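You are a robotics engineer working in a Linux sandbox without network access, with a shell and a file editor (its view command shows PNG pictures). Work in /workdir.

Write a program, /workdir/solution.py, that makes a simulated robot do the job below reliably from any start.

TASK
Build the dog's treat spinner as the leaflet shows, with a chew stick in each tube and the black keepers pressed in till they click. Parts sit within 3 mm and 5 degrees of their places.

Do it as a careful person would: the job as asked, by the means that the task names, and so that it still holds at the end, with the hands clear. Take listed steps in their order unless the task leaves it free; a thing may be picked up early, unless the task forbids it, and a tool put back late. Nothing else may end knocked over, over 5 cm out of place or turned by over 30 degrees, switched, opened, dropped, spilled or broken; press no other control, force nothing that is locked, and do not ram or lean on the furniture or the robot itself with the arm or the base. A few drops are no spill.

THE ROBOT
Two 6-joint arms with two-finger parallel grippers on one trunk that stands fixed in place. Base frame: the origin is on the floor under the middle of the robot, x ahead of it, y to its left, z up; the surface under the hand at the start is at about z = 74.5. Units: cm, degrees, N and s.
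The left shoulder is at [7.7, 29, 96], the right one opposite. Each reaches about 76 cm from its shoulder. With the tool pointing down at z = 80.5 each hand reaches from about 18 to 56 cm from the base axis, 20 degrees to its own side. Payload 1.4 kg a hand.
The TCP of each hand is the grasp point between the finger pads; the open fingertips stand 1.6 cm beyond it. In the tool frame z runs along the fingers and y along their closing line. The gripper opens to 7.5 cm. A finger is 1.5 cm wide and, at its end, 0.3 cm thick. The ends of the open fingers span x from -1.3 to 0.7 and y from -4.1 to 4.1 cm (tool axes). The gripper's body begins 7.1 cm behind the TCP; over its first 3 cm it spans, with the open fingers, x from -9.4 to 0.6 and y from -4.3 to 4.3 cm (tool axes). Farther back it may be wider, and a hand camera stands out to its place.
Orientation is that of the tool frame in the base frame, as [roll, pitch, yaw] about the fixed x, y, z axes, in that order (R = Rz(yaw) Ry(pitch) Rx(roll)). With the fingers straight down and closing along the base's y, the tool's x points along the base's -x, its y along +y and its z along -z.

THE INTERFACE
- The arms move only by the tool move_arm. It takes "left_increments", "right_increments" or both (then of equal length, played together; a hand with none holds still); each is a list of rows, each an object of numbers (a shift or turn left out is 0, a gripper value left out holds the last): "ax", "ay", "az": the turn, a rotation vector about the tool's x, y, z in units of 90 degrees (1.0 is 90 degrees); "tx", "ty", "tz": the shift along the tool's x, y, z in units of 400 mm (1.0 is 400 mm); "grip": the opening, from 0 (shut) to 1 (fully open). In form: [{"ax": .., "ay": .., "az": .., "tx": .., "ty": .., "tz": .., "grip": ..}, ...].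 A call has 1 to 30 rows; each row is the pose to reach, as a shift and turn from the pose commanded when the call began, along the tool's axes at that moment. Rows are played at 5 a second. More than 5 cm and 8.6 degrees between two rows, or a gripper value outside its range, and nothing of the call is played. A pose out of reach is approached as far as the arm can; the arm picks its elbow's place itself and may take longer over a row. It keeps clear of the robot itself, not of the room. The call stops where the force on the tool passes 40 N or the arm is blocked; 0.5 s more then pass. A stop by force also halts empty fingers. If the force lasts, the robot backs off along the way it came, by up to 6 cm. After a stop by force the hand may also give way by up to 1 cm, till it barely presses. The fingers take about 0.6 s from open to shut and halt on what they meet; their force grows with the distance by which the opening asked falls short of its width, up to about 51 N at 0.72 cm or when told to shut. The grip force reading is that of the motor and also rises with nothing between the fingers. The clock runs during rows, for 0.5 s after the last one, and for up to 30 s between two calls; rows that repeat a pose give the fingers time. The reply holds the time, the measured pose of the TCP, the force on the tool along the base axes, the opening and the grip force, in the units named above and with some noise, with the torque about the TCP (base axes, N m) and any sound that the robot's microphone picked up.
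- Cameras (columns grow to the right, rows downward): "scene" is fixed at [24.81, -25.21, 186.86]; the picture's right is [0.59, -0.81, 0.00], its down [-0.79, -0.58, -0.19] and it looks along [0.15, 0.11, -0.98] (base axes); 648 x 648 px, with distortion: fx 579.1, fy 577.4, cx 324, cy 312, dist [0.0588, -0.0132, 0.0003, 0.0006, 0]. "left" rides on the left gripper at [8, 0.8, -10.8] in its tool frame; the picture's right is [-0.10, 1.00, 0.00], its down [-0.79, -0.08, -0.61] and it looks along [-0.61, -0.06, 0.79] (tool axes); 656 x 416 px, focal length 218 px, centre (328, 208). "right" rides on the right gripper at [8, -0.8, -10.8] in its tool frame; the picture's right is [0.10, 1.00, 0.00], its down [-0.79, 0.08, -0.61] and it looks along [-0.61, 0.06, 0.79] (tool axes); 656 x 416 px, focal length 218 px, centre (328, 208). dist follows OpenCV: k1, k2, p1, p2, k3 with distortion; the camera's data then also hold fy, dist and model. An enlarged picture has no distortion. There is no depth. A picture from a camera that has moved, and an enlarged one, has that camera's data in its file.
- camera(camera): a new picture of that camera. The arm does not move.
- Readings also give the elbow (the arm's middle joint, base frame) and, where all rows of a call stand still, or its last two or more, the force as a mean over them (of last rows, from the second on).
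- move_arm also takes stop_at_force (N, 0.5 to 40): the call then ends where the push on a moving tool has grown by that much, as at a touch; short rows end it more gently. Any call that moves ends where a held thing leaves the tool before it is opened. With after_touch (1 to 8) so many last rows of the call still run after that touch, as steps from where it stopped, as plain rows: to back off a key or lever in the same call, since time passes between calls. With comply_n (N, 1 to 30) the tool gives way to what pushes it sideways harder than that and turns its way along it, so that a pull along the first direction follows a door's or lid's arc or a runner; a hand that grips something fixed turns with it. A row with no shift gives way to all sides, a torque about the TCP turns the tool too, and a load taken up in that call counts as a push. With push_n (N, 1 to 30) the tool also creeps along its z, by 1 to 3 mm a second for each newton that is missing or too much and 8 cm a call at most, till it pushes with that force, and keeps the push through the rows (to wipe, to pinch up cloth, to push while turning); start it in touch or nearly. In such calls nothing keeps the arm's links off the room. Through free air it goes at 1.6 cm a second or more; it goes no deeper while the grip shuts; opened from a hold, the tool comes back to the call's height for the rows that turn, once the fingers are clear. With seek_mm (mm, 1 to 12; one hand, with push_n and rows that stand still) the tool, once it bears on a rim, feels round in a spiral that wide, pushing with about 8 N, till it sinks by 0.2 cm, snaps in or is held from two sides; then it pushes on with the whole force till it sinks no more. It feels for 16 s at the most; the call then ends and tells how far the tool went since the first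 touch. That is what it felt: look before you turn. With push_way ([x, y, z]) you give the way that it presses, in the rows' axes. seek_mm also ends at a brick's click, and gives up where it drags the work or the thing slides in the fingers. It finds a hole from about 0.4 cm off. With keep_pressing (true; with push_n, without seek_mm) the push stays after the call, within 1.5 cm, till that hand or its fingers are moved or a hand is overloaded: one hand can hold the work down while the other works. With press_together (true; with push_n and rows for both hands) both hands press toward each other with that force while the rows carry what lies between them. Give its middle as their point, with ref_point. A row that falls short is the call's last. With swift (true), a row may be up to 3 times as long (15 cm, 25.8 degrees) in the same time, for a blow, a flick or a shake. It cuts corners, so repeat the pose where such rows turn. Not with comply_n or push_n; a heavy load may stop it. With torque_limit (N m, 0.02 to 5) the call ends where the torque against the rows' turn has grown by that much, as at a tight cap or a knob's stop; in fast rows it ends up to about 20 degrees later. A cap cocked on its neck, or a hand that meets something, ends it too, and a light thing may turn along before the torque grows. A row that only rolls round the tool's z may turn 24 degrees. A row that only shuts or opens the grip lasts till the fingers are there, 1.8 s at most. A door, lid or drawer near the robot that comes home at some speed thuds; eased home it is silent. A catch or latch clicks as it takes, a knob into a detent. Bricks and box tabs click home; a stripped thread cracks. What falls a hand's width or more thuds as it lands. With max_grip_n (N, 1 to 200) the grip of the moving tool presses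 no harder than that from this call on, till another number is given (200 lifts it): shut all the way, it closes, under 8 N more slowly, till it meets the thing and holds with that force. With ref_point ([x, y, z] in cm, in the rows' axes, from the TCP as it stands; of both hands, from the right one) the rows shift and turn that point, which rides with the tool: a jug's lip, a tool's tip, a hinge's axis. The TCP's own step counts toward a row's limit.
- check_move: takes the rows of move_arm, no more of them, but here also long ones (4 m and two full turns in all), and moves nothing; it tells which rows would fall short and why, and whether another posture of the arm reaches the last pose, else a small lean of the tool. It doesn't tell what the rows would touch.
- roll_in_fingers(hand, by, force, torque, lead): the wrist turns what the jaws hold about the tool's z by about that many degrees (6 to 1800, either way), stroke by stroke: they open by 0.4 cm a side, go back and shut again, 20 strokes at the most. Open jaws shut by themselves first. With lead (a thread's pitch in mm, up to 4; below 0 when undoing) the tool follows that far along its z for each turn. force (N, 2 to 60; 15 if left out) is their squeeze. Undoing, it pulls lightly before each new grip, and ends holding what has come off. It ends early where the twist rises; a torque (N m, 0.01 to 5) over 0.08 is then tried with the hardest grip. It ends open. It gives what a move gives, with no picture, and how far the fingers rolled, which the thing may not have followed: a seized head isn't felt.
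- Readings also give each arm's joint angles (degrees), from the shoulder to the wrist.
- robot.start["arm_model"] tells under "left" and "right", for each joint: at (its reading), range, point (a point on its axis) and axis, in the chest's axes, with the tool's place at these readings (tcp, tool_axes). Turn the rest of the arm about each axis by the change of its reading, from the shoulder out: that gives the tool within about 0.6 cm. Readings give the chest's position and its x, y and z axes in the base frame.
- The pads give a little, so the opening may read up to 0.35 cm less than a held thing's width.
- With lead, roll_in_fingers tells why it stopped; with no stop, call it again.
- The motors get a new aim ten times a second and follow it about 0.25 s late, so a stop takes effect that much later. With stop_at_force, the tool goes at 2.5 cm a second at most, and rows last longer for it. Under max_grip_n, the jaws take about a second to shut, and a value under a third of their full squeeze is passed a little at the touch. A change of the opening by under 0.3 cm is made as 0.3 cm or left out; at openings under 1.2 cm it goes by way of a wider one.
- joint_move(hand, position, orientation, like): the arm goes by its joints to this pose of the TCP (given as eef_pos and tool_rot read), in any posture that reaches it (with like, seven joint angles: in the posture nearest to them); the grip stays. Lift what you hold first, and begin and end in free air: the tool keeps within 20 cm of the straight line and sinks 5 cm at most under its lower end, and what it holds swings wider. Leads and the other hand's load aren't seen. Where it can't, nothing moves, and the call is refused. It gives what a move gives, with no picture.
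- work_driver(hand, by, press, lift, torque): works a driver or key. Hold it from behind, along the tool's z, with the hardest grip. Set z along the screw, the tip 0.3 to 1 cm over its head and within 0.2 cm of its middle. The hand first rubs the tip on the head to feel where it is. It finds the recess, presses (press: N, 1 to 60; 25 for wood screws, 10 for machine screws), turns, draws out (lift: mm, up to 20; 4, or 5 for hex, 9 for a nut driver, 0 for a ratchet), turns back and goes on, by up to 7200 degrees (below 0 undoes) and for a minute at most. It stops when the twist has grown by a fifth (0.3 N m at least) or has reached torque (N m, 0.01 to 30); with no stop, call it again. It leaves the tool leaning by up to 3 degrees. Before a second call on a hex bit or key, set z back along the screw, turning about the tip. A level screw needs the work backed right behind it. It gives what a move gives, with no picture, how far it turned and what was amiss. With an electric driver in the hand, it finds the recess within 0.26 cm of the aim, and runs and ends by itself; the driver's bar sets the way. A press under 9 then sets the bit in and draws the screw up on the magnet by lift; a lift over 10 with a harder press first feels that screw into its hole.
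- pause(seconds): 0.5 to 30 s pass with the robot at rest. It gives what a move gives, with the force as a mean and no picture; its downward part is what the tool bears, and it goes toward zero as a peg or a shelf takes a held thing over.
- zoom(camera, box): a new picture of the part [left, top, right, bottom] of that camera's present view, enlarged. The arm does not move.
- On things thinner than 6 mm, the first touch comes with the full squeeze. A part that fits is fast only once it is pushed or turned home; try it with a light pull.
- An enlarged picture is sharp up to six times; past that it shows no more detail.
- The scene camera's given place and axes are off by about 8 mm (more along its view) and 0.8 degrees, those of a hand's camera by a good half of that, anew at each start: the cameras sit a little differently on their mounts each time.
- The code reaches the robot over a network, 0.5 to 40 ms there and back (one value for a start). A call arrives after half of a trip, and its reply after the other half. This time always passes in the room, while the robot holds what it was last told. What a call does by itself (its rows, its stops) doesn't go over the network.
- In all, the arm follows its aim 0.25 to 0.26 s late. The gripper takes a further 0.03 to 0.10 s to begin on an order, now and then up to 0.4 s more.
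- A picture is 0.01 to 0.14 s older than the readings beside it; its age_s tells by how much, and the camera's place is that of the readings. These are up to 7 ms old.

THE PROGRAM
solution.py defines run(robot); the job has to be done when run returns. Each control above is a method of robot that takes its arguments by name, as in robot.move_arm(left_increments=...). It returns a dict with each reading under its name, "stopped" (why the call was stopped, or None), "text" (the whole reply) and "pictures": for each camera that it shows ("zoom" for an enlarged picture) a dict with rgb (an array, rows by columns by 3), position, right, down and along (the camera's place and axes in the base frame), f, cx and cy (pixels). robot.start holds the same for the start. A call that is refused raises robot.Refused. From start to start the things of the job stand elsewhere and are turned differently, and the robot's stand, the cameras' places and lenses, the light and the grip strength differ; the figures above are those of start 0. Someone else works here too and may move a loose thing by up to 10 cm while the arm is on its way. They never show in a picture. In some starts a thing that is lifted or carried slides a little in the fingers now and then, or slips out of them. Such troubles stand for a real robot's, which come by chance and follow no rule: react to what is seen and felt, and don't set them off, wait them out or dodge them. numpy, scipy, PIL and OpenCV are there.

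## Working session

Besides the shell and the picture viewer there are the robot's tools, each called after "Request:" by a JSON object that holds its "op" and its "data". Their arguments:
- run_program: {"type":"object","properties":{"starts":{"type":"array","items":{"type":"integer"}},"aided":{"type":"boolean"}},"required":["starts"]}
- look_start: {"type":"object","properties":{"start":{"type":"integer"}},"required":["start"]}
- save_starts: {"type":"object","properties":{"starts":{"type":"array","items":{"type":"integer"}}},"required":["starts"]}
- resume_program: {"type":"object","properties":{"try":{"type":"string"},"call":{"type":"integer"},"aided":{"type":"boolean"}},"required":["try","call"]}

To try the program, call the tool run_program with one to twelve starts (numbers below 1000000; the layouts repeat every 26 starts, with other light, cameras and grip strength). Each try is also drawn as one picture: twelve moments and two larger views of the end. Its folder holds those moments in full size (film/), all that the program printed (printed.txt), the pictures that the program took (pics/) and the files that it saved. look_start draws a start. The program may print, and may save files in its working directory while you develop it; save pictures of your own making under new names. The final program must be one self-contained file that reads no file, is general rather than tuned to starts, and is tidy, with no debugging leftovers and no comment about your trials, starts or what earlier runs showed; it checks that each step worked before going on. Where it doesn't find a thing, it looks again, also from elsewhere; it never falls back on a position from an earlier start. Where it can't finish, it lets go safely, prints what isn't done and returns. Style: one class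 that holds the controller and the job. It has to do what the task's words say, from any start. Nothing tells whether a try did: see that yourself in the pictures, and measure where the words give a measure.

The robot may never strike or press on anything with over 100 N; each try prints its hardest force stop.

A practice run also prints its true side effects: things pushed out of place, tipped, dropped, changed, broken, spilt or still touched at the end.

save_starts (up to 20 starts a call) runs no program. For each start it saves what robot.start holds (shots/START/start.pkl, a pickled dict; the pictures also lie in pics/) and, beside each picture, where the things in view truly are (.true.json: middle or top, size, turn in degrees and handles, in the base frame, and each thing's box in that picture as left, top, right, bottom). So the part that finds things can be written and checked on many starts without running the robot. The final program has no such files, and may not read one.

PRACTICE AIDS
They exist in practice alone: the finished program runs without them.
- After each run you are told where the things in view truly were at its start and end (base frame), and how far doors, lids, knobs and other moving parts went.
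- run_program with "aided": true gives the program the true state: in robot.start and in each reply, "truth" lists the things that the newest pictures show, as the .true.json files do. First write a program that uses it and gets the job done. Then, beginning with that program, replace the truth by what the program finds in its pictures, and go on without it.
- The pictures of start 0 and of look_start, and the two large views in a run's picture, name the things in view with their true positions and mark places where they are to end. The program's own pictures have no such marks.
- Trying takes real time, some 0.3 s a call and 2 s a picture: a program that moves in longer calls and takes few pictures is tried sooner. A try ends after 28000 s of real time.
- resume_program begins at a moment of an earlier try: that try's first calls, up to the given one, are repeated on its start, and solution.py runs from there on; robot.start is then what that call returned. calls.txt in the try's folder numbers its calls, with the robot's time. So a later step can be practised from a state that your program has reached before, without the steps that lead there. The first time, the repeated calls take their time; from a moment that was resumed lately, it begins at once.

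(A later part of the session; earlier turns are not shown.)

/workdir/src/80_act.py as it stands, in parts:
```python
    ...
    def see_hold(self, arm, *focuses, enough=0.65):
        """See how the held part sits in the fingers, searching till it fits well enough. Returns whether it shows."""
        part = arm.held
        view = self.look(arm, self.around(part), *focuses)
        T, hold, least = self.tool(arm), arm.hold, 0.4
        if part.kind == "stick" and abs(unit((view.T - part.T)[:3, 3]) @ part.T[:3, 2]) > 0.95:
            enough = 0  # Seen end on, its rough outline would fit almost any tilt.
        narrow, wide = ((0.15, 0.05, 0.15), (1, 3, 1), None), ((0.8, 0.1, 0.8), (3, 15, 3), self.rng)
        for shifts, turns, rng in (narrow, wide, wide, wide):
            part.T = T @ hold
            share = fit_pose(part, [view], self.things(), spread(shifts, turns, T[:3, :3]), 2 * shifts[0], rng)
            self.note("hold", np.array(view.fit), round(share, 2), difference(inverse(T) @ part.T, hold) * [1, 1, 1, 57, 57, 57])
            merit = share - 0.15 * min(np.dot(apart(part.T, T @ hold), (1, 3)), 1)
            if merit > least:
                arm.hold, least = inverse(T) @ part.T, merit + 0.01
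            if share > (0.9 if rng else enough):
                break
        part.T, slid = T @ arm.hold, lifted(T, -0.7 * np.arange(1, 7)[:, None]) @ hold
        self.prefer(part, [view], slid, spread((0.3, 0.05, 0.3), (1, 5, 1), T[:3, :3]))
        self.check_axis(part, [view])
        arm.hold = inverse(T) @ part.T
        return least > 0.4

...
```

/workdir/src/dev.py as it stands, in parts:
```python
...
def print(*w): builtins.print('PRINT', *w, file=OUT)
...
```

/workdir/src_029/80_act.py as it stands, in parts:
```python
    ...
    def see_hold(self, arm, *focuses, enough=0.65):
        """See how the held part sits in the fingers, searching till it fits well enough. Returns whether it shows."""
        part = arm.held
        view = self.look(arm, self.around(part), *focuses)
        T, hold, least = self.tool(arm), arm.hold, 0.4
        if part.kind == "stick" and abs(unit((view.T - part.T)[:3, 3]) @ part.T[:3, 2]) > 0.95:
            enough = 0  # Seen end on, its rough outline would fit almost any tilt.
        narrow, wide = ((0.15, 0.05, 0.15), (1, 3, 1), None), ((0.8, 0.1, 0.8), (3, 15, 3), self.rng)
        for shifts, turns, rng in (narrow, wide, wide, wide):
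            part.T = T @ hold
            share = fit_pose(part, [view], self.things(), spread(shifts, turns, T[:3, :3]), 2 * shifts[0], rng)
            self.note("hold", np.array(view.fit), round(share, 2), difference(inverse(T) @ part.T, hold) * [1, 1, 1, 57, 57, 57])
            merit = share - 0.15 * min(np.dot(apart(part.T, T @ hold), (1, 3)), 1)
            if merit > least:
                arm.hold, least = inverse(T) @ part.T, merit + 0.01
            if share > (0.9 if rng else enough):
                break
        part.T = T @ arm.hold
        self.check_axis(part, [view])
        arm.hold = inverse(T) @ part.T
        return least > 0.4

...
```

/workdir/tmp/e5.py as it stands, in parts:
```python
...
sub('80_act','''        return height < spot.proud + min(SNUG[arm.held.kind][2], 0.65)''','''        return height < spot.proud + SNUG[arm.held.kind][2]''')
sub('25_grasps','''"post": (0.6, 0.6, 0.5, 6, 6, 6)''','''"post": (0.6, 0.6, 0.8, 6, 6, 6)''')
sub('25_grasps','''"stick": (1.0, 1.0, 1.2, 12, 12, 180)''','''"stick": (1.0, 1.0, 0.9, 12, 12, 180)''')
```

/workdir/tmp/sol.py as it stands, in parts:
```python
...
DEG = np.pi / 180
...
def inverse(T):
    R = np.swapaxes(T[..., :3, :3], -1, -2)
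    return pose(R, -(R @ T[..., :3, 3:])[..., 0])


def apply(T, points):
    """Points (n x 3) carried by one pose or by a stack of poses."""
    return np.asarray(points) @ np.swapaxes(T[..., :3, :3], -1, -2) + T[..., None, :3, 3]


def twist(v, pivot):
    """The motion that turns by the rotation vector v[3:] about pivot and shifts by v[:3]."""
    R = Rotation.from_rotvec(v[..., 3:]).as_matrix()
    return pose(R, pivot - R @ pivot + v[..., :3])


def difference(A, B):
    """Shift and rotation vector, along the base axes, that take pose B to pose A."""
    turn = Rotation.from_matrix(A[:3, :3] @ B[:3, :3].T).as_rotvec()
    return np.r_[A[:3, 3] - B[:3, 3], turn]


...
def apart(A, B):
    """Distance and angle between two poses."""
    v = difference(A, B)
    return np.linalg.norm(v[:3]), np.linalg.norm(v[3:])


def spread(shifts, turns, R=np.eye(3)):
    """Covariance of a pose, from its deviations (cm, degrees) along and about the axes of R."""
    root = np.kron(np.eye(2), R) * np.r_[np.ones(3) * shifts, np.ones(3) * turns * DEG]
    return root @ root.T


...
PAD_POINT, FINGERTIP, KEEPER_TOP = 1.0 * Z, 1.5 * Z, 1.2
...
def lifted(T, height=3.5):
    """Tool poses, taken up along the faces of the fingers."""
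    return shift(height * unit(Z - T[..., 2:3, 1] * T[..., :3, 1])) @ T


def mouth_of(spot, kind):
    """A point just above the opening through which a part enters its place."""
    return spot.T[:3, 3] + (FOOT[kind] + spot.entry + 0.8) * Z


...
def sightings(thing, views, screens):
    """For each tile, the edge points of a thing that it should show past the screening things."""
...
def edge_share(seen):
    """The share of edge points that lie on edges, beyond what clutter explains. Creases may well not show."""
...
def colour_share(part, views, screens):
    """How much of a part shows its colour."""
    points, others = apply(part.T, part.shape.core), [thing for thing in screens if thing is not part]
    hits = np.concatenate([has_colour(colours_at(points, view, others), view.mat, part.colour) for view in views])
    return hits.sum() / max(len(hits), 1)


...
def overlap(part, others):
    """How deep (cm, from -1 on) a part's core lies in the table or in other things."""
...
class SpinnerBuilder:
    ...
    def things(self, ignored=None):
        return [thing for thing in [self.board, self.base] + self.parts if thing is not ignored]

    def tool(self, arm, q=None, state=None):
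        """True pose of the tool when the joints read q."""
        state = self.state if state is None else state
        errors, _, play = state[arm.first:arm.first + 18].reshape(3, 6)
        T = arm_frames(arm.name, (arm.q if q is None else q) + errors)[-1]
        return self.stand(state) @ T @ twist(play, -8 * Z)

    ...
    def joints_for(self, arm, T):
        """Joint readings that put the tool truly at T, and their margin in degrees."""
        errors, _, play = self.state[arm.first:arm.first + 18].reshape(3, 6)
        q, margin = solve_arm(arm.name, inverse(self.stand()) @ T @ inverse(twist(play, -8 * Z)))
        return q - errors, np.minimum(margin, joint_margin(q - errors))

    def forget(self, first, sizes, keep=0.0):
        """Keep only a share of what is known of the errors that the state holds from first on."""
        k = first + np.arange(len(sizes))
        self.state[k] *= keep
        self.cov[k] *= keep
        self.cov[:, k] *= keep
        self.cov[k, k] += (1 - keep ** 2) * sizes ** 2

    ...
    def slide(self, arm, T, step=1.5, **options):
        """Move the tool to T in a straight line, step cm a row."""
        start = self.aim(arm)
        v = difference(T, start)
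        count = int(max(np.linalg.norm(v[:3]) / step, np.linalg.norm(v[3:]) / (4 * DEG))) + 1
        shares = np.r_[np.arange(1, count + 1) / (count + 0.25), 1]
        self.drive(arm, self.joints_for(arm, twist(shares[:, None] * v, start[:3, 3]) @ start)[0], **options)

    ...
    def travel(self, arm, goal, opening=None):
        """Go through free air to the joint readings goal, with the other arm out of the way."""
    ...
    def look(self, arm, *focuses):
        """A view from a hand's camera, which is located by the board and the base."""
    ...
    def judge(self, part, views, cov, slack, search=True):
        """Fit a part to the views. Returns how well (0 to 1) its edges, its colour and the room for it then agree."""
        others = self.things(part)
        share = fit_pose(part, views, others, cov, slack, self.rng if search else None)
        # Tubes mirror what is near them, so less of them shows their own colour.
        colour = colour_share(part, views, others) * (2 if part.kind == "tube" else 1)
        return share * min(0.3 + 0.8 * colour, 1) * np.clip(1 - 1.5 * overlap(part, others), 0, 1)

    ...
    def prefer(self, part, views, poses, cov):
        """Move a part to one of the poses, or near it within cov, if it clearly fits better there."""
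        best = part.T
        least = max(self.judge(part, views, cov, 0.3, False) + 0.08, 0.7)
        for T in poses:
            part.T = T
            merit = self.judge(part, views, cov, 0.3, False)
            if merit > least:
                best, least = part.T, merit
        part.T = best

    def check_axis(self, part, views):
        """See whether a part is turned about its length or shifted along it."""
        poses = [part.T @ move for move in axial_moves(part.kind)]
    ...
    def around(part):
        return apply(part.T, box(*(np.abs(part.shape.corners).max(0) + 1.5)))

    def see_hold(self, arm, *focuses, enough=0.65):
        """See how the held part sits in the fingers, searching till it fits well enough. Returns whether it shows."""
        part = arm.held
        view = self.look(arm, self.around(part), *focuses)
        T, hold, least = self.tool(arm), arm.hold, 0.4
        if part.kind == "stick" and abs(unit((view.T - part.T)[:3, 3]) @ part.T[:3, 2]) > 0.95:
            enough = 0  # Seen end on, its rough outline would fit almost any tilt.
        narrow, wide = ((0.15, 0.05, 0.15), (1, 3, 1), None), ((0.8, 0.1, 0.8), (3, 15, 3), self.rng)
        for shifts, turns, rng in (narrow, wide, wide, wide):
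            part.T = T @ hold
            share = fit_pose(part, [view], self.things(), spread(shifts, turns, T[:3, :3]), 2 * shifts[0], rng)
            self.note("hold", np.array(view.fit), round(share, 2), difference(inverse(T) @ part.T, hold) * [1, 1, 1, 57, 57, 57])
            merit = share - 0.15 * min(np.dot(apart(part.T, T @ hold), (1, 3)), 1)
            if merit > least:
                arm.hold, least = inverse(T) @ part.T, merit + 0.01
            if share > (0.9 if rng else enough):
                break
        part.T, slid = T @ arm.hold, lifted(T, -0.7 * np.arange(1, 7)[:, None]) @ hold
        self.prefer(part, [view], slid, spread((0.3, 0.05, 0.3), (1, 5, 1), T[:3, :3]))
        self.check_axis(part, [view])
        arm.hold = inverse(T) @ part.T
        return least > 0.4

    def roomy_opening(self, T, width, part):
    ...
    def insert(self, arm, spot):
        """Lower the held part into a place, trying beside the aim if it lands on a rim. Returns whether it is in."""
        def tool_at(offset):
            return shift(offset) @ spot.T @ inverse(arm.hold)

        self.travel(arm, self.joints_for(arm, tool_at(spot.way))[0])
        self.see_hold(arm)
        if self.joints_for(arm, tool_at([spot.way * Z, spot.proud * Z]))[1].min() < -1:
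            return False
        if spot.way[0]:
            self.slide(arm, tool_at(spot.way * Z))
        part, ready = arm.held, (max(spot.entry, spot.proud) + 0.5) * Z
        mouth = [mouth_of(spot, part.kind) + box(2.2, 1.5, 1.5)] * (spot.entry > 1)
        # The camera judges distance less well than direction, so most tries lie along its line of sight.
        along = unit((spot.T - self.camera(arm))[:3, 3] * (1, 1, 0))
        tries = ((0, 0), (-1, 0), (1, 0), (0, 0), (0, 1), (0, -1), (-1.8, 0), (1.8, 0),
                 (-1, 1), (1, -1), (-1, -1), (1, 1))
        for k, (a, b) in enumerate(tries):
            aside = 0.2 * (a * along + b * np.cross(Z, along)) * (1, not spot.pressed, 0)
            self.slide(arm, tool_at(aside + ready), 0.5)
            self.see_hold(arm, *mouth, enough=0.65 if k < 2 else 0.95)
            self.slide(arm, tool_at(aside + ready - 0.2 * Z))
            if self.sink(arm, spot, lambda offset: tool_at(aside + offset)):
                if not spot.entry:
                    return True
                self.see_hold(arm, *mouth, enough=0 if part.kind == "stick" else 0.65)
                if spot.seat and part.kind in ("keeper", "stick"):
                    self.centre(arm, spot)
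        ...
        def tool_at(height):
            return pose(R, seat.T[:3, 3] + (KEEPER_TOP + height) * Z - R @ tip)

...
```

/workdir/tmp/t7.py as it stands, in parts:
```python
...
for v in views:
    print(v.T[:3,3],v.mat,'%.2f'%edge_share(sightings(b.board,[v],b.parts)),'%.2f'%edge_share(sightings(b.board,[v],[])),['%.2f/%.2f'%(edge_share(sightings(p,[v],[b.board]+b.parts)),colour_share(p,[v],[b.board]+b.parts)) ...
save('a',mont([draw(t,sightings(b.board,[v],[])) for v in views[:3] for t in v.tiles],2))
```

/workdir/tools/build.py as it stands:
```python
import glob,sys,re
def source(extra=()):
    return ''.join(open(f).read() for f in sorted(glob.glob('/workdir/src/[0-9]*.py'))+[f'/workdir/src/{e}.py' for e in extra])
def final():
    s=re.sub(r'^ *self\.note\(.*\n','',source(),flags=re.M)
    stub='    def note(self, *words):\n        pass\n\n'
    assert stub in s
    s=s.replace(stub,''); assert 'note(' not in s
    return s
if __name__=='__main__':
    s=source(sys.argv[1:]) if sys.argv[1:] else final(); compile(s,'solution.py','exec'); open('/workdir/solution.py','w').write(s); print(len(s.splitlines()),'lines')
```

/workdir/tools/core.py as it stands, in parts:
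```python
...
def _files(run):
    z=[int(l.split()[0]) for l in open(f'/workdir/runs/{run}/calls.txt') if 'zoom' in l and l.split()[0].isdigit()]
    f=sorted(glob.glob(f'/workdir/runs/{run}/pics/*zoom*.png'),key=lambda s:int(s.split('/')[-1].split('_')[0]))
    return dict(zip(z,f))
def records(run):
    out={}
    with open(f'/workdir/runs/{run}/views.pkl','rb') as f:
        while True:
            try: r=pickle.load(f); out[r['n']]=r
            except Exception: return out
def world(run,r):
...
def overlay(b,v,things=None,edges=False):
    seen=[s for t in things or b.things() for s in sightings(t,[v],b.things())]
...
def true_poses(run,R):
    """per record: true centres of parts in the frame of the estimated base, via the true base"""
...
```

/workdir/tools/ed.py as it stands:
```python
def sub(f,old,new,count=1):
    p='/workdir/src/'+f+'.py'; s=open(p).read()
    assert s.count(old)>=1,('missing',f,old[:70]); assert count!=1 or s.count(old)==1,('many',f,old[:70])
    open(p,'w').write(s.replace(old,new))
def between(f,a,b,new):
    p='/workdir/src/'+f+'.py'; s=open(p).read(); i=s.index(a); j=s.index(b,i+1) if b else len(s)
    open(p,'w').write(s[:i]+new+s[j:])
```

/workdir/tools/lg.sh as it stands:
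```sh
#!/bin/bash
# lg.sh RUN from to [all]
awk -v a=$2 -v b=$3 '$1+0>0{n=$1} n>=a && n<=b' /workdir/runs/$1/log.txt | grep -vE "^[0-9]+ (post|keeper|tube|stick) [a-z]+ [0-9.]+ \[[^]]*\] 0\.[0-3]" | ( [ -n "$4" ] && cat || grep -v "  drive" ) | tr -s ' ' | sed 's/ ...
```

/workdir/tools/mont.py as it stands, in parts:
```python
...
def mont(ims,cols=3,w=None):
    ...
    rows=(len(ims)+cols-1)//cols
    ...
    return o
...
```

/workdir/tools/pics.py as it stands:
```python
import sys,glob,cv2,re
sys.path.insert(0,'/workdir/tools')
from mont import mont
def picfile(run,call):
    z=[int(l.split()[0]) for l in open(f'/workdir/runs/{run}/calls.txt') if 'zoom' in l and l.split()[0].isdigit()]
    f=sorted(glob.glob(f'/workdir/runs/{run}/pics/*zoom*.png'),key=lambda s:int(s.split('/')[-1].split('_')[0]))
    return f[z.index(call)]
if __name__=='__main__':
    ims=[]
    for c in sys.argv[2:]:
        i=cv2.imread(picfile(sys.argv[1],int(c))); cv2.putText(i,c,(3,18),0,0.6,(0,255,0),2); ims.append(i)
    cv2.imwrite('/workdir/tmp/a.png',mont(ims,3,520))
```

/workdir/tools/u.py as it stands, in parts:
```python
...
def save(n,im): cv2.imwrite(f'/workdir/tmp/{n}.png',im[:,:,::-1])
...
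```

View /workdir/tmp/a.png

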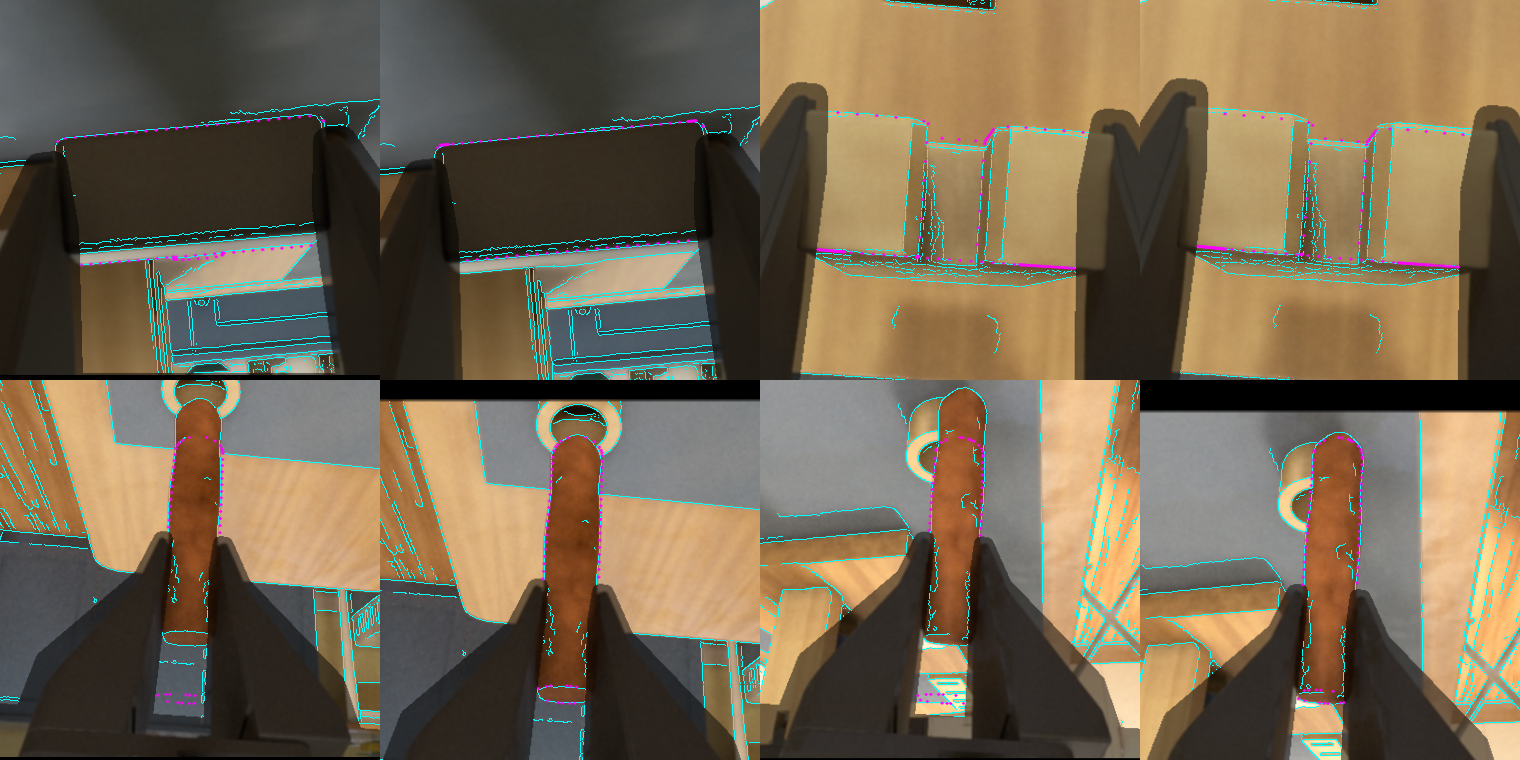

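```bash
cd /workdir && cat > tmp/sl4.py <<'E'
import sys,json; sys.path.insert(0,'tools')
from core import *
import core
np.set_printoptions(precision=2,suppress=True)
R=records('031_start2014'); n0=min(n for n in R if n>102 and any(p[4] for p in R[n]['parts'])); print(n0)
b,arm=world('031_start2014',R[n0]); F=core._files('030_start2014'); arm.mat=R[n0]['mat']; ims=[]
def zoom(**k):
    n=calls.pop(0); p=json.load(open(F[n][:-3]+'json')); p['rgb']=cv2.imread(F[n])[...,::-1].copy(); return {'pictures':{'zoom':p}}
b.robot.zoom=zoom
for c in (111,114,120,123,131):
    calls=[c,c+1]; b.forget(arm.first+12,b.PLAY); h=arm.hold; ok=b.see_hold(arm); print(c,ok,arm.misses,difference(arm.hold,h)/(1,1,1,DEG,DEG,DEG),apply(arm.held.T,[-6.2*Z]))
E
python3 tmp/sl4.py
```

```text
113
111 True 0 [-0.08  0.01 -0.01 -0.3   0.5   0.34] [[-4.13 20.79  3.48]]
114 False 0 [ 0.  0.  0. -0.  0. -0.] [[ 4.19 -3.31  7.64]]
120 False 0 [ 0.  0.  0.  0. -0. -0.] [[ 2.34 -3.6   7.37]]
123 False 1 [ 0.  0.  0.  0. -0.  0.] [[ 3.17 -3.4   5.98]]
131 False 0 [ 0. -0.  0. -0. -0. -0.] [[ 2.12 -2.87  6.1 ]]
```

```bash
cd /workdir && cat >> tmp/sl4.py <<'E'
b,arm=world('031_start2014',R[n0]); arm.mat=R[n0]['mat']; b.robot.zoom=zoom
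for c in (105,111,114):
    calls=[c,c+1]; b.forget(arm.first+12,b.PLAY); v=b.look(arm,b.around(arm.held)); ims+=overlay(b,v); print(v.fit,b.tool(arm)[:3])
save('a',mont(ims,2,656))
E
python3 tmp/sl4.py | tail -9; bash tools/lg.sh 031_start2014 100 137 | cut -c1-220 | head -30
```

```text
(np.float64(0.9035956227201668), np.float64(0.7518143961927424)) [[-0.77 -0.03  0.64 -5.84]
 [-0.02  1.    0.02 20.57]
 [-0.64  0.01 -0.77 10.88]]
(np.float64(0.929724277067922), np.float64(0.7320048309178744)) [[-0.77 -0.02  0.64 -5.75]
 [-0.02  1.    0.01 20.71]
 [-0.64 -0.   -0.77 10.38]]
(np.float64(0.8493408662900188), np.float64(0.9008613113025137)) [[-0.65 -0.03  0.76  1.43]
 [-0.05  1.   -0.   -3.18]
 [-0.76 -0.04 -0.65 14.17]]
102 track post 0.95 [0.06 0.03 -0.22 -0. 0.04 1.49]
102 PLAN post left 10.1 1.8 [-4.02 20.72 6.31] z [0.64 0.02 -0.77] x [-0.77 -0.02 -0.64] [[-1. 0. 0.]]
107 track post 0.78 [0.04 -0.03 -0.1 -0.25 -0.05 0.52]
110 grip 0 1.72 56.5 F [-0.9 -0.1 1.1]
113 hold [0.92 0.76] 0.85 [-0.11 0.01 -0.02 -0.06 0.58 0.25]
113 put True [0.03 -3.1 6.8] [0. 0. 1.] tool z [0.65 0. -0.76]
116 hold [0.89 0.93] 0.73 [-0.03 -0.01 0.06 0.12 -0.14 -0.16]
120 hold [0.9 0.92] 0.84 [-0.02 0.01 0.07 0.02 -0.26 -0.12]
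122 sink 1.15 0 [0.02 -0.03 1.39] [0.5 -1.5 0.7]
123 sink 0.72 0 [0.04 -0. 1.01] [0.4 0.4 0.3]
124 sink 0.28 0 [0.06 -0.02 0.5] [0.4 -0.7 -0.3]
125 sink -0.15 0 [0.08 -0.03 0.01] [-0.5 1.2 -0.7]
126 sink -0.04 0 [0.06 -0.06 0.03] [-1. 0. 1.6]
129 hold [0.89 0.94] 0.87 [-0.01 0. 0.01 0.21 -0.32 -0.17]
129 in [0.07 0.03 -0.01 -0.37 -0.49 0.01]
130 grip 3.8200000000000003 3.83 0.1 F [0.3 -0.9 -0.1]
136 track post 0.94 [-0.01 0.04 0.02 -0.12 -0.09 0.03]
136 INSPECT post True [0.93 0.93] [-0.01 0.04 0.02 -0.12 -0.09 0.03]
136 PLAN post left 8.1 4.0 [1.14 30.01 0.86] z [-0.01 -0.64 -0.77] x [0.09 0.77 -0.64] [[0. 0.4 1.5]]
```

View /workdir/tmp/a.png

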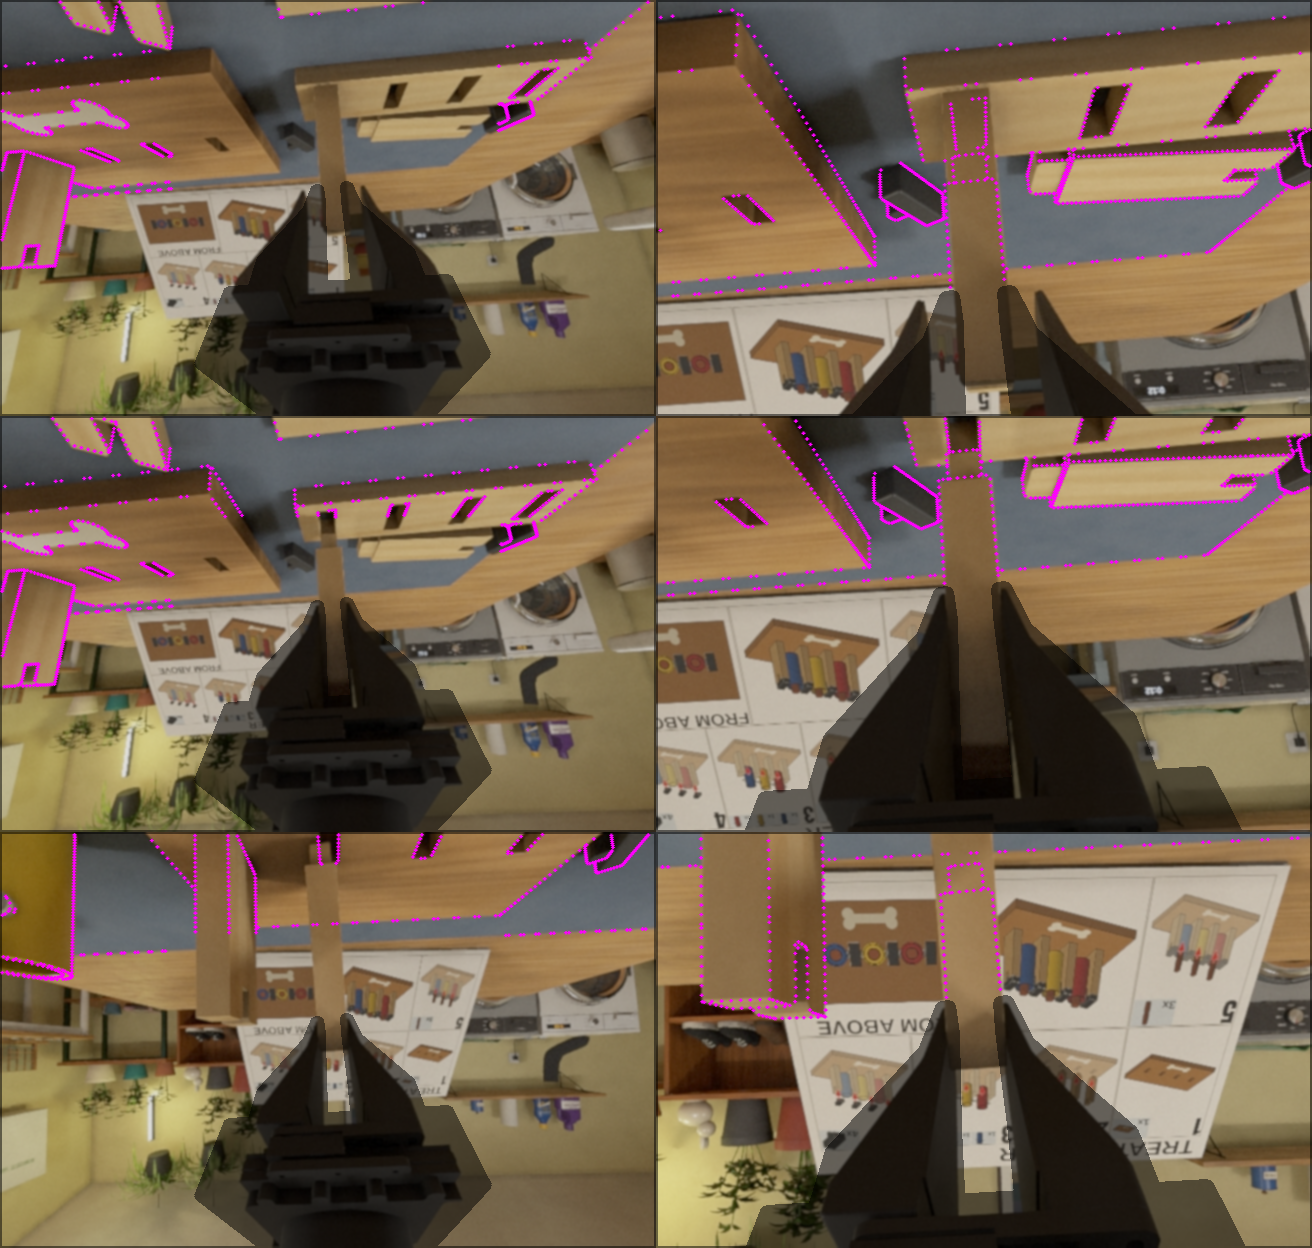

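```bash
cd /workdir && python3 - <<'E'
import sys; sys.path.insert(0,'tools')
from ed import *
sub('25_grasps','''def mouth_of(''','''def slid_down(shape, T, hold):
    """The poses that a part goes through as it slides down and out of the fingers of the tool at T."""
    above = apply(T @ hold, shape.corners)[:, 2].max() - apply(T, [FINGERTIP])[0, 2]
    return lifted(T, -np.arange(0.7, above + 1, 0.7)[:, None]) @ hold


def mouth_of(''')
sub('80_act','''        part.T, slid = T @ arm.hold, lifted(T, -0.7 * np.arange(1, 7)[:, None]) @ hold
        self.prefer(part, [view], slid, spread((0.3, 0.05, 0.3), (1, 5, 1), T[:3, :3]))
''','''        part.T = T @ arm.hold
        self.prefer(part, [view], slid_down(part.shape, T, hold), spread((0.3, 0.05, 0.3), (1, 5, 1), T[:3, :3]))
''')
E
python3 tmp/sl4.py | head -6; cat runs/02[5-9]*/log.txt | grep " hold " | sed 's/\[[^]]*\]//' | awk '{n++; if($3<0.4)a++; if($3<0.5)b++} END{print n,a,b}'; grep " hold " runs/02[5-9]*/log.txt | sed 's/\[[^]]*\]//' | awk '$3<0.4' | cut -c1-100 | head -20; grep -n "def see_hold" -A26 src/80_act.py | grep note
```

```text
113
111 True 0 [-0.08  0.01 -0.01 -0.3   0.5   0.34] [[-4.13 20.79  3.48]]
114 False 0 [ 0.  0.  0. -0.  0. -0.] [[ 4.19 -3.31  7.64]]
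120 False 0 [ 0.  0.  0.  0. -0. -0.] [[ 2.34 -3.6   7.37]]
123 False 1 [ 0.  0.  0.  0. -0.  0.] [[ 3.17 -3.4   5.98]]
131 False 0 [ 0. -0.  0. -0. -0. -0.] [[ 2.12 -2.87  6.1 ]]
2799 112 241
runs/025_start104/log.txt:699 hold  0.39 [ 0.    0.    0.    0.02  0.09 -0.01]
runs/025_start112/log.txt:251 hold  0.38 [-0.12 -0.02  0.04 -0.36  0.11  0.09]
runs/025_start112/log.txt:618 hold  0.34 [ 0.    0.    0.    0.    0.09 -0.  ]
runs/025_start112/log.txt:621 hold  0.3 [ 0.   -0.    0.   -0.    0.07  0.  ]
runs/025_start112/log.txt:624 hold  0.3 [ 0.    0.    0.   -0.    0.04  0.  ]
runs/025_start112/log.txt:669 hold  0.32 [ 0.    0.    0.    0.    0.09 -0.  ]
runs/025_start112/log.txt:672 hold  0.32 [ 0.    0.    0.    0.    0.12 -0.  ]
runs/025_start112/log.txt:675 hold  0.32 [ 0.   -0.    0.    0.    0.13 -0.  ]
runs/025_start112/log.txt:678 hold  0.32 [ 0.    0.    0.    0.    0.11 -0.  ]
runs/025_start113/log.txt:837 hold  0.38 [ 0.02  0.    0.01  0.01  0.09 -0.01]
runs/025_start113/log.txt:840 hold  0.39 [ 0.02  0.    0.01  0.01  0.08 -0.01]
runs/025_start113/log.txt:843 hold  0.36 [ 0.01  0.    0.01  0.01  0.1  -0.01]
runs/025_start113/log.txt:846 hold  0.36 [ 0.02  0.    0.01  0.01  0.09 -0.01]
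runs/025_start113/log.txt:893 hold  0.37 [ 0.01 -0.    0.01 -0.    0.09 -0.  ]
runs/026_start114/log.txt:608 hold  0.3 [-0.02 -0.   -0.01 -0.01  0.3   0.01]
runs/026_start114/log.txt:611 hold  0.34 [-0.02 -0.   -0.01 -0.01  0.32  0.01]
runs/026_start114/log.txt:614 hold  0.32 [-0.02 -0.   -0.01 -0.01  0.31  0.01]
runs/026_start114/log.txt:659 hold  0.3 [ 0.01 -0.    0.01 -0.    0.15  0.  ]
runs/026_start115/log.txt:740 hold  0.39 [ 0.04  0.    0.02 -0.41 -0.02  0.55]
runs/026_start116/log.txt:661 hold  0.34 [ 0.   -0.    0.   -0.    0.16  0.  ]
18-            self.note("hold", np.array(view.fit), round(share, 2), difference(inverse(T) @ part.T, hold) * [1, 1, 1, 57, 57, 57])
```

```bash
cd /workdir && head -9 tmp/sl4.py > tmp/sl5.py && cat >> tmp/sl5.py <<'E'
for c in (114,120):
    calls=[c,c+1]; b.forget(arm.first+12,b.PLAY); p=arm.held; v=b.look(arm,b.around(p)); T=b.tool(arm); best=(0,)
    for a in range(-30,31,10):
        row=[]
        for S in slid_down(p.shape,T,arm.hold):
            p.T=twist(np.r_[0,0,0,a*DEG*T[:3,1]],apply(T,[PAD_POINT])[0])@S
            m=b.judge(p,[v],spread((0.3,0.05,0.3),(1,5,1),T[:3,:3]),0.3,False); s=edge_share(sightings(p,[v],b.things(p))); row.append('%.2f/%.2f'%(m,s))
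            if s>best[0]: best=(s,p.T,m,colour_share(p,[v],b.things(p)),overlap(p,b.things(p)))
        print(a,*row)
    print(best); p.T=best[1]; ims+=overlay(b,v,[p],True)
save('a',mont(ims,2,656))
E
python3 tmp/sl5.py
```

```text
113
-30 0.22/0.29 0.29/0.34 0.30/0.34 0.33/0.34 0.38/0.38 0.39/0.39 0.34/0.34 0.35/0.35 0.43/0.43 0.33/0.33 0.28/0.28
-20 0.24/0.30 0.30/0.37 0.31/0.37 0.31/0.33 0.39/0.39 0.38/0.38 0.38/0.38 0.37/0.37 0.37/0.37 0.27/0.34 0.00/0.36
-10 0.21/0.26 0.33/0.40 0.32/0.36 0.24/0.27 0.34/0.35 0.36/0.36 0.33/0.33 0.39/0.39 0.00/0.53 0.00/0.43 0.00/0.42
0 0.22/0.28 0.27/0.32 0.33/0.36 0.38/0.40 0.53/0.53 0.49/0.49 0.69/0.69 0.60/0.60 0.00/0.63 0.00/0.52 0.00/0.49
10 0.32/0.41 0.44/0.53 0.48/0.58 0.53/0.56 0.57/0.57 0.69/0.69 0.69/0.69 0.88/0.88 0.00/0.65 0.00/0.59 0.00/0.52
20 0.35/0.44 0.44/0.53 0.47/0.57 0.57/0.60 0.65/0.65 0.67/0.67 0.89/0.89 0.42/0.58 0.00/0.66 0.00/0.72 0.00/0.65
30 0.33/0.41 0.43/0.54 0.50/0.56 0.57/0.59 0.64/0.64 0.83/0.83 0.84/0.84 0.71/0.71 0.65/0.65 0.00/0.56 0.00/0.46
(np.float64(0.8924205378973105), array([[ 0.99, -0.02,  0.16,  1.72],
       [ 0.02,  1.  ,  0.04, -3.39],
       [-0.16, -0.03,  0.99,  8.52],
       [ 0.  ,  0.  ,  0.  ,  1.  ]]), np.float64(0.8924205378973105), np.float64(0.9827586206896551), np.float64(-0.21800158690394245))
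-30 0.29/0.38 0.32/0.38 0.30/0.36 0.28/0.30 0.31/0.31 0.36/0.36 0.32/0.32 0.41/0.41 0.38/0.38 0.32/0.32 0.08/0.14
-20 0.26/0.33 0.32/0.39 0.32/0.38 0.28/0.30 0.31/0.31 0.38/0.38 0.30/0.30 0.22/0.22 0.23/0.23 0.00/0.08 0.00/0.10
-10 0.20/0.25 0.27/0.33 0.27/0.32 0.28/0.31 0.27/0.27 0.28/0.28 0.28/0.28 0.23/0.23 0.05/0.30 0.00/0.33 0.00/0.03
0 0.15/0.20 0.01/0.01 0.27/0.32 0.20/0.22 0.21/0.21 0.29/0.29 0.31/0.31 0.00/0.42 0.00/0.40 0.00/0.35 0.00/0.34
10 0.23/0.30 0.27/0.35 0.23/0.25 0.23/0.25 0.30/0.30 0.43/0.43 0.43/0.43 0.10/0.46 0.00/0.44 0.00/0.41 0.00/0.38
20 0.39/0.51 0.42/0.53 0.39/0.45 0.41/0.49 0.53/0.53 0.55/0.55 0.47/0.47 0.67/0.67 0.00/0.63 0.00/0.65 0.00/0.54
30 0.41/0.53 0.41/0.49 0.39/0.45 0.45/0.46 0.52/0.52 0.54/0.54 0.78/0.78 0.49/0.61 0.00/0.67 0.00/0.67 0.00/0.60
(np.float64(0.7781475318912923), array([[ 0.94, -0.  ,  0.34, -0.75],
       [-0.01,  1.  ,  0.02, -3.63],
       [-0.34, -0.02,  0.94,  8.72],
       [ 0.  ,  0.  ,  0.  ,  1.  ]]), np.float64(0.7781475318912923), np.float64(1.0), np.float64(-0.5099158238602559))
```

View /workdir/tmp/a.png

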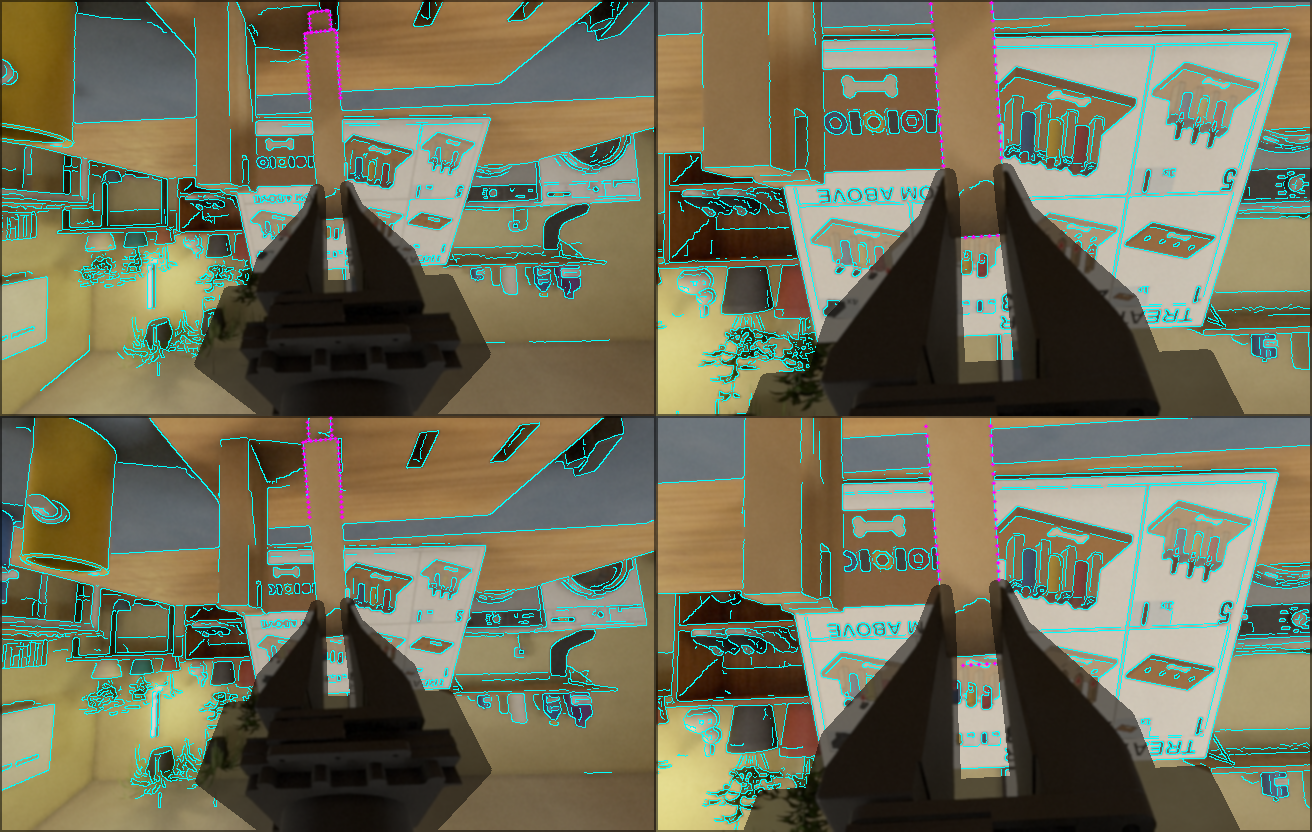

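```bash
cd /workdir && python3 - <<'E'
import sys; sys.path.insert(0,'tools')
from ed import *
between('25_grasps','def slid_down(','def mouth_of(','''def slid_down(shape, T, hold, tilts):
    """The poses that a part, tilted by so many degrees, goes through as it slides out of the tool at T."""
    above = apply(T @ hold, shape.corners)[:, 2].max() - apply(T, [FINGERTIP])[0, 2]
    holds = inverse(T) @ lifted(T, -np.arange(0.7, above + 1, 0.7)[:, None]) @ hold
    return np.concatenate([T @ twist(np.r_[0, 0, 0, tilt * DEG * Y], PAD_POINT) @ holds for tilt in tilts])


''')
sub('60_find','''"""Move a part to one of the poses, or near it within cov, if it clearly fits better there."""
        best = part.T
''','''"""Move a part to about (cov) one of the poses if it clearly fits better there. Returns whether it does."""
        start = best = part.T
''')
sub('60_find','''                best, least = part.T, merit
        part.T = best

    def check_axis''','''                best, least = part.T, merit
        part.T = best
        return best is not start

    def check_axis''')
sub('80_act','''        part.T = T @ arm.hold
        self.prefer(part, [view], slid_down(part.shape, T, hold), spread((0.3, 0.05, 0.3), (1, 5, 1), T[:3, :3]))
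''','''        part.T = T @ arm.hold
        lower = slid_down(part.shape, T, hold, [0] if least > 0.9 * enough else range(-36, 37, 12))
        has_slid = self.prefer(part, [view], lower, spread((0.3, 0.05, 0.3), (1, 5, 1), T[:3, :3]))
''')
sub('80_act','return least > 0.4\n','return least > 0.4 or has_slid\n')
sub('80_act','''        self.travel(arm, self.joints_for(arm, tool_at(spot.way))[0])
        self.see_hold(arm)
        if self.joints_for(arm, tool_at([spot.way * Z, spot.proud * Z]))[1].min() < -1:
            return False
''','''        planned = tool_at(spot.way)
        self.travel(arm, self.joints_for(arm, planned)[0])
        self.see_hold(arm)
        margin = self.joints_for(arm, tool_at([spot.way * Z, spot.proud * Z]))[1].min()
        if margin < -1 or np.dot(apart(tool_at(spot.way), planned), (1, 5)) > 3:
            return False
''')
sub('80_act','self.slide(arm, tool_at(aside + ready), 0.5)','self.slide(arm, tool_at(aside + ready), 0.5, stop_at_force=25)')
E
grep -n "def slid_down" -B2 -A10 src/25_grasps.py; python3 tmp/sl4.py | head -6
(python3 tmp/sl2.py 029_start127 029_start128 029_start129 029_start131 029_start130 027_start118 026_start114 025_start112 > tmp/o1.txt 2>&1 &  python3 tmp/sl2.py 025_start110 025_start113 026_start116 026_start123 028_start119 028_start125 027_start120 > tmp/o2.txt 2>&1; wait); cat tmp/o1.txt tmp/o2.txt
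```

```text
88-
89-
90:def slid_down(shape, T, hold, tilts):
91-    """The poses that a part, tilted by so many degrees, goes through as it slides out of the tool at T."""
92-    above = apply(T @ hold, shape.corners)[:, 2].max() - apply(T, [FINGERTIP])[0, 2]
93-    holds = inverse(T) @ lifted(T, -np.arange(0.7, above + 1, 0.7)[:, None]) @ hold
94-    return np.concatenate([T @ twist(np.r_[0, 0, 0, tilt * DEG * Y], PAD_POINT) @ holds for tilt in tilts])
95-
96-
97-def mouth_of(spot, kind):
98-    """A point just above the opening through which a part enters its place."""
99-    return spot.T[:3, 3] + (FOOT[kind] + spot.entry + 0.8) * Z
100-
113
111 True 0 [-0.08  0.01 -0.01 -0.3   0.5   0.34] [[-4.13 20.79  3.48]]
114 True 0 [ 4.95  0.02  2.3  -0.02 18.85  0.24] [[ 0.72 -3.6   2.39]]
120 True 0 [ 0.27  0.01 -0.43  0.49  3.34  0.42] [[-2.26 -3.79  2.5 ]]
123 True 1 [ 0.41  0.03 -0.98 -0.04 15.08  0.49] [[-3.76 -3.48  1.87]]
131 True 0 [ 0.11 -0.02 -0.37 -0.24  1.4  -0.42] [[-5.51 -2.83  2.67]]
029_start127 137 post view 1 jump 0.17 new 0.34 old 0.17 diff 0.36 merits 0.92 0.76
029_start128 130 post view 2 jump 0.13 new 0.11 old 0.04 diff 0.13 merits 0.91 0.90
029_start131 597 keeper view 1 jump 0.49 new 0.74 old 0.04 diff 0.72 merits 0.88 0.77
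027_start118 78 post view 2 jump 0.59 new 0.60 old 0.02 diff 0.59 merits 0.78 0.81
Counter({'keeper': 262, 'post': 198, 'stick': 172, 'tube': 136})
025_start110 350 post view 2 jump 0.14 new 0.54 old 0.23 diff 0.36 merits 0.78 0.65
026_start116 866 stick view 1 jump 1.99 new 1.99 old 1.89 diff 0.16 merits 0.87 0.87
026_start116 870 stick view 2 jump 2.04 new 2.06 old 1.83 diff 0.51 merits 0.83 0.81
026_start116 874 stick view 3 jump 0.61 new 0.61 old 0.55 diff 0.15 merits 0.73 0.76
028_start119 198 post view 1 jump 0.06 new 0.17 old 0.14 diff 0.11 merits 0.94 0.84
Counter({'keeper': 296, 'post': 199, 'stick': 192, 'tube': 107})
```

```bash
cd /workdir && cat tmp/st.py; grep -l "swing" runs/*/log.txt | tr '\n' ' '; for f in $(grep -l "swing" runs/*/log.txt); do grep -l "TRUTH \[(" $f; done; python3 - <<'E'
import json,glob
f=sorted(glob.glob('/workdir/shots/*/pics/*scene*.true.json'))[0]
d=json.load(open(f)); d=d if isinstance(d,list) else d.get('things',d)
for t in d:
    if t['name'] in('treat tube','chew stick','spinner base'): print(t)
E
```

```text
import glob,re,sys
import numpy as np
for d in sorted(glob.glob('runs/02[2-9]_*')+glob.glob('runs/03*')):
    try: L=open(d+'/log.txt').read().splitlines()
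    except: continue
    cur=None; out=[]
    for l in L:
        w=l.split()
        if len(w)<2: continue
        if w[1]=='PLAN':
            cur=dict(n=w[0],arm=w[3][0],c=[],sw=[],hold=[],sink=[]) if w[2]=='stick' else None
            if cur: out.append(cur)
        elif cur is None: continue
        nums=lambda s:[float(x) for x in re.findall(r'-?\d+\.?\d*(?:e-?\d+)?',s)]
        if cur is None: continue
        if w[1]=='put': cur['put']=w[2]; cur['y']=nums(l)[2]; cur['tz']=nums(l)[-3:]
        if w[1]=='centre': cur['c'].append(nums(l)[1])
        if w[1]=='sink': cur['sink'].append(nums(l)[3])
        if w[1]=='hold': cur['hold'].append(nums(l)[3])
        if w[1]=='in': cur['in']=nums(l)[1:]
        if w[1]=='INSPECT' and 'insp' not in cur: cur['insp']=nums(l)[3:]
        if w[1]=='swing' and len(cur['sw'])<4: cur['sw'].append(nums(l)[6])
    for c in out:
        if c.get('put')=='True' and 'in' in c and c['sw']:
            print(d[5:8],d[14:].rjust(3),c['n'].rjust(4),c['arm'],'y%5.1f'%c['y'],'tzx%5.2f'%c['tz'][0],'h%.2f'%c['hold'][-1],'in x%5.2f y%5.2f z%5.2f ry%5.1f'%(c['in'][0],c['in'][1],c['in'][2],c['in'][4]),'SW %5.1f %4.1f'%(np.mean(c['sw']),np.ptp(c['sw'])),'c',c['c'])
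runs/021_start10/log.txt runs/021_start11/log.txt runs/021_start12/log.txt runs/021_start15/log.txt runs/022_start14/log.txt runs/022_start16/log.txt runs/022_start17/log.txt runs/022_start18/log.txt runs/022_start20/log.txt runs/023_start22/log.txt runs/023_start23/log.txt runs/023_start25/log.txt runs/023_start28/log.txt runs/023_start47/log.txt runs/024_start105/log.txt runs/024_start106/log.txt runs/024_start107/log.txt runs/024_start108/log.txt runs/024_start109/log.txt runs/025_start104/log.txt runs/025_start110/log.txt runs/025_start111/log.txt runs/025_start112/log.txt runs/025_start113/log.txt runs/026_start114/log.txt runs/026_start115/log.txt runs/026_start116/log.txt runs/026_start117/log.txt runs/026_start123/log.txt runs/027_start116/log.txt runs/027_start118/log.txt runs/027_start119/log.txt runs/027_start120/log.txt runs/027_start121/log.txt runs/028_start119/log.txt runs/028_start122/log.txt runs/028_start124/log.txt runs/028_start125/log.txt runs/028_start126/log.txt runs/029_start127/log.txt runs/029_start128/log.txt runs/029_start129/log.txt runs/029_start130/log.txt runs/029_start131/log.txt runs/021_start10/log.txt
runs/021_start11/log.txt
runs/021_start12/log.txt
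runs/021_start15/log.txt
runs/022_start14/log.txt
runs/022_start16/log.txt
runs/022_start17/log.txt
runs/022_start18/log.txt
runs/022_start20/log.txt
runs/023_start22/log.txt
runs/023_start23/log.txt
runs/023_start25/log.txt
runs/023_start28/log.txt
runs/023_start47/log.txt
{'name': 'treat tube', 'centre': [44.7, -54.8, 76.4], 'size': [6.0, 3.8, 9.5], 'yaw': -13.0, 'tilt': 90, 'foot_top_z': [73.5, 79.3], 'box': [486, 409, 538, 461]}
{'name': 'chew stick', 'centre': [38.2, -28.5, 80.1], 'size': [2.0, 2.0, 9.6], 'yaw': -90.0, 'tilt': 0, 'foot_top_z': [75.3, 84.9], 'box': [370, 371, 385, 385]}
{'name': 'treat tube', 'centre': [53.7, -30.2, 80.0], 'size': [6.0, 3.8, 9.5], 'yaw': -141.0, 'tilt': 0, 'foot_top_z': [75.3, 84.8], 'box': [418, 298, 448, 331]}
{'name': 'chew stick', 'centre': [38.2, -35.5, 80.1], 'size': [2.0, 2.0, 9.6], 'yaw': -90.0, 'tilt': 0, 'foot_top_z': [75.3, 84.9], 'box': [400, 394, 419, 407]}
{'name': 'treat tube', 'centre': [52.7, -38.9, 80.0], 'size': [6.0, 3.8, 9.5], 'yaw': 133.0, 'tilt': 0, 'foot_top_z': [75.3, 84.8], 'box': [452, 334, 488, 361]}
{'name': 'chew stick', 'centre': [38.2, -42.5, 80.1], 'size': [2.0, 2.0, 9.6], 'yaw': -90.0, 'tilt': 0, 'foot_top_z': [75.3, 84.9], 'box': [431, 417, 452, 430]}
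{'name': 'spinner base', 'centre': [50.7, -7.5, 76.4], 'size': [27.0, 17.0, 2.2], 'yaw': -90.0, 'tilt': 0, 'foot_top_z': [75.3, 77.5], 'box': [243, 194, 405, 310]}
```

```bash
cd /workdir && grep swing runs/023_start22/log.txt | head -2; cat > tmp/sw.py <<'E'
import sys,re; sys.path.insert(0,'tools')
from core import *
rows=[]
for d in sorted(glob.glob('runs/02[123]_*')):
    run=d[5:]
    try: R=records(run)
    except: continue
    lasty=None
    for l in open(d+'/log.txt'):
        w=l.split()
        if len(w)>1 and w[1]=='swing':
            nums=[float(x) for x in re.findall(r'-?\d+\.?\d*(?:e-?\d+)?',l)]; n=int(w[0]); r=R.get(n)
            if not r or not r['truth']: continue
            b,arm=world(run,r); p=r['pics'][-1]; sticks=[q for q in b.parts if q.kind=='stick' and q.seat]
            def off(q):
                c=apply(inverse(r['T']),[q.T[:3,3]])[0]; return np.hypot(c[0]/c[2]*p['f']+p['cx']-328,c[1]/c[2]*p['f']+p['cy']-208)
            s=min(sticks,key=off); P=true_poses(run,{k:v for k,v in R.items() if k<=n})[n]
            tb=[x for x in P if x[0]=='tube' and abs(x[1][1]-s.T[1,3])<1]; st=[x for x in P if x[0]=='stick' and abs(x[1][1]-s.T[1,3])<1 and x[1][2]>9]
            if tb and st: rows.append((nums[6],tb[0][2]['tilt'],tb[0][1][0]-r['state'][4],st[0][1][0]-r['state'][4]))
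rows=np.array(rows); 
for lo in range(-9,9):
    k=(rows[:,0]>=lo-.5)&(rows[:,0]<lo+.5)
    if k.any(): print(lo,k.sum(),rows[k].mean(0).round(2))
E
python3 tmp/sw.py
```

```text
817 swing 0.81 [ 0.06 -0.04 -0.01 -0.01 -1.01  0.13]
819 swing 0.8 [ 0.06 -0.04 -0.01  0.03 -1.04  0.06]
-8 1 [-7.54  7.    0.2  -0.3 ]
-7 1 [-7.09  7.    0.2  -0.3 ]
-6 3 [-6.4   5.67  0.2  -0.3 ]
-5 3 [-4.65  4.    0.13 -0.23]
-4 6 [-3.92  3.    0.12 -0.13]
-3 26 [-2.97  2.46  0.1  -0.18]
-2 35 [-2.    1.43  0.05 -0.07]
-1 146 [-0.94  0.23  0.01 -0.01]
0 110 [-0.07  0.77  0.    0.07]
1 11 [ 0.74  1.64 -0.03  0.11]
2 9 [ 1.86  2.33 -0.08  0.17]
4 1 [ 3.62  4.   -0.1   0.2 ]
```

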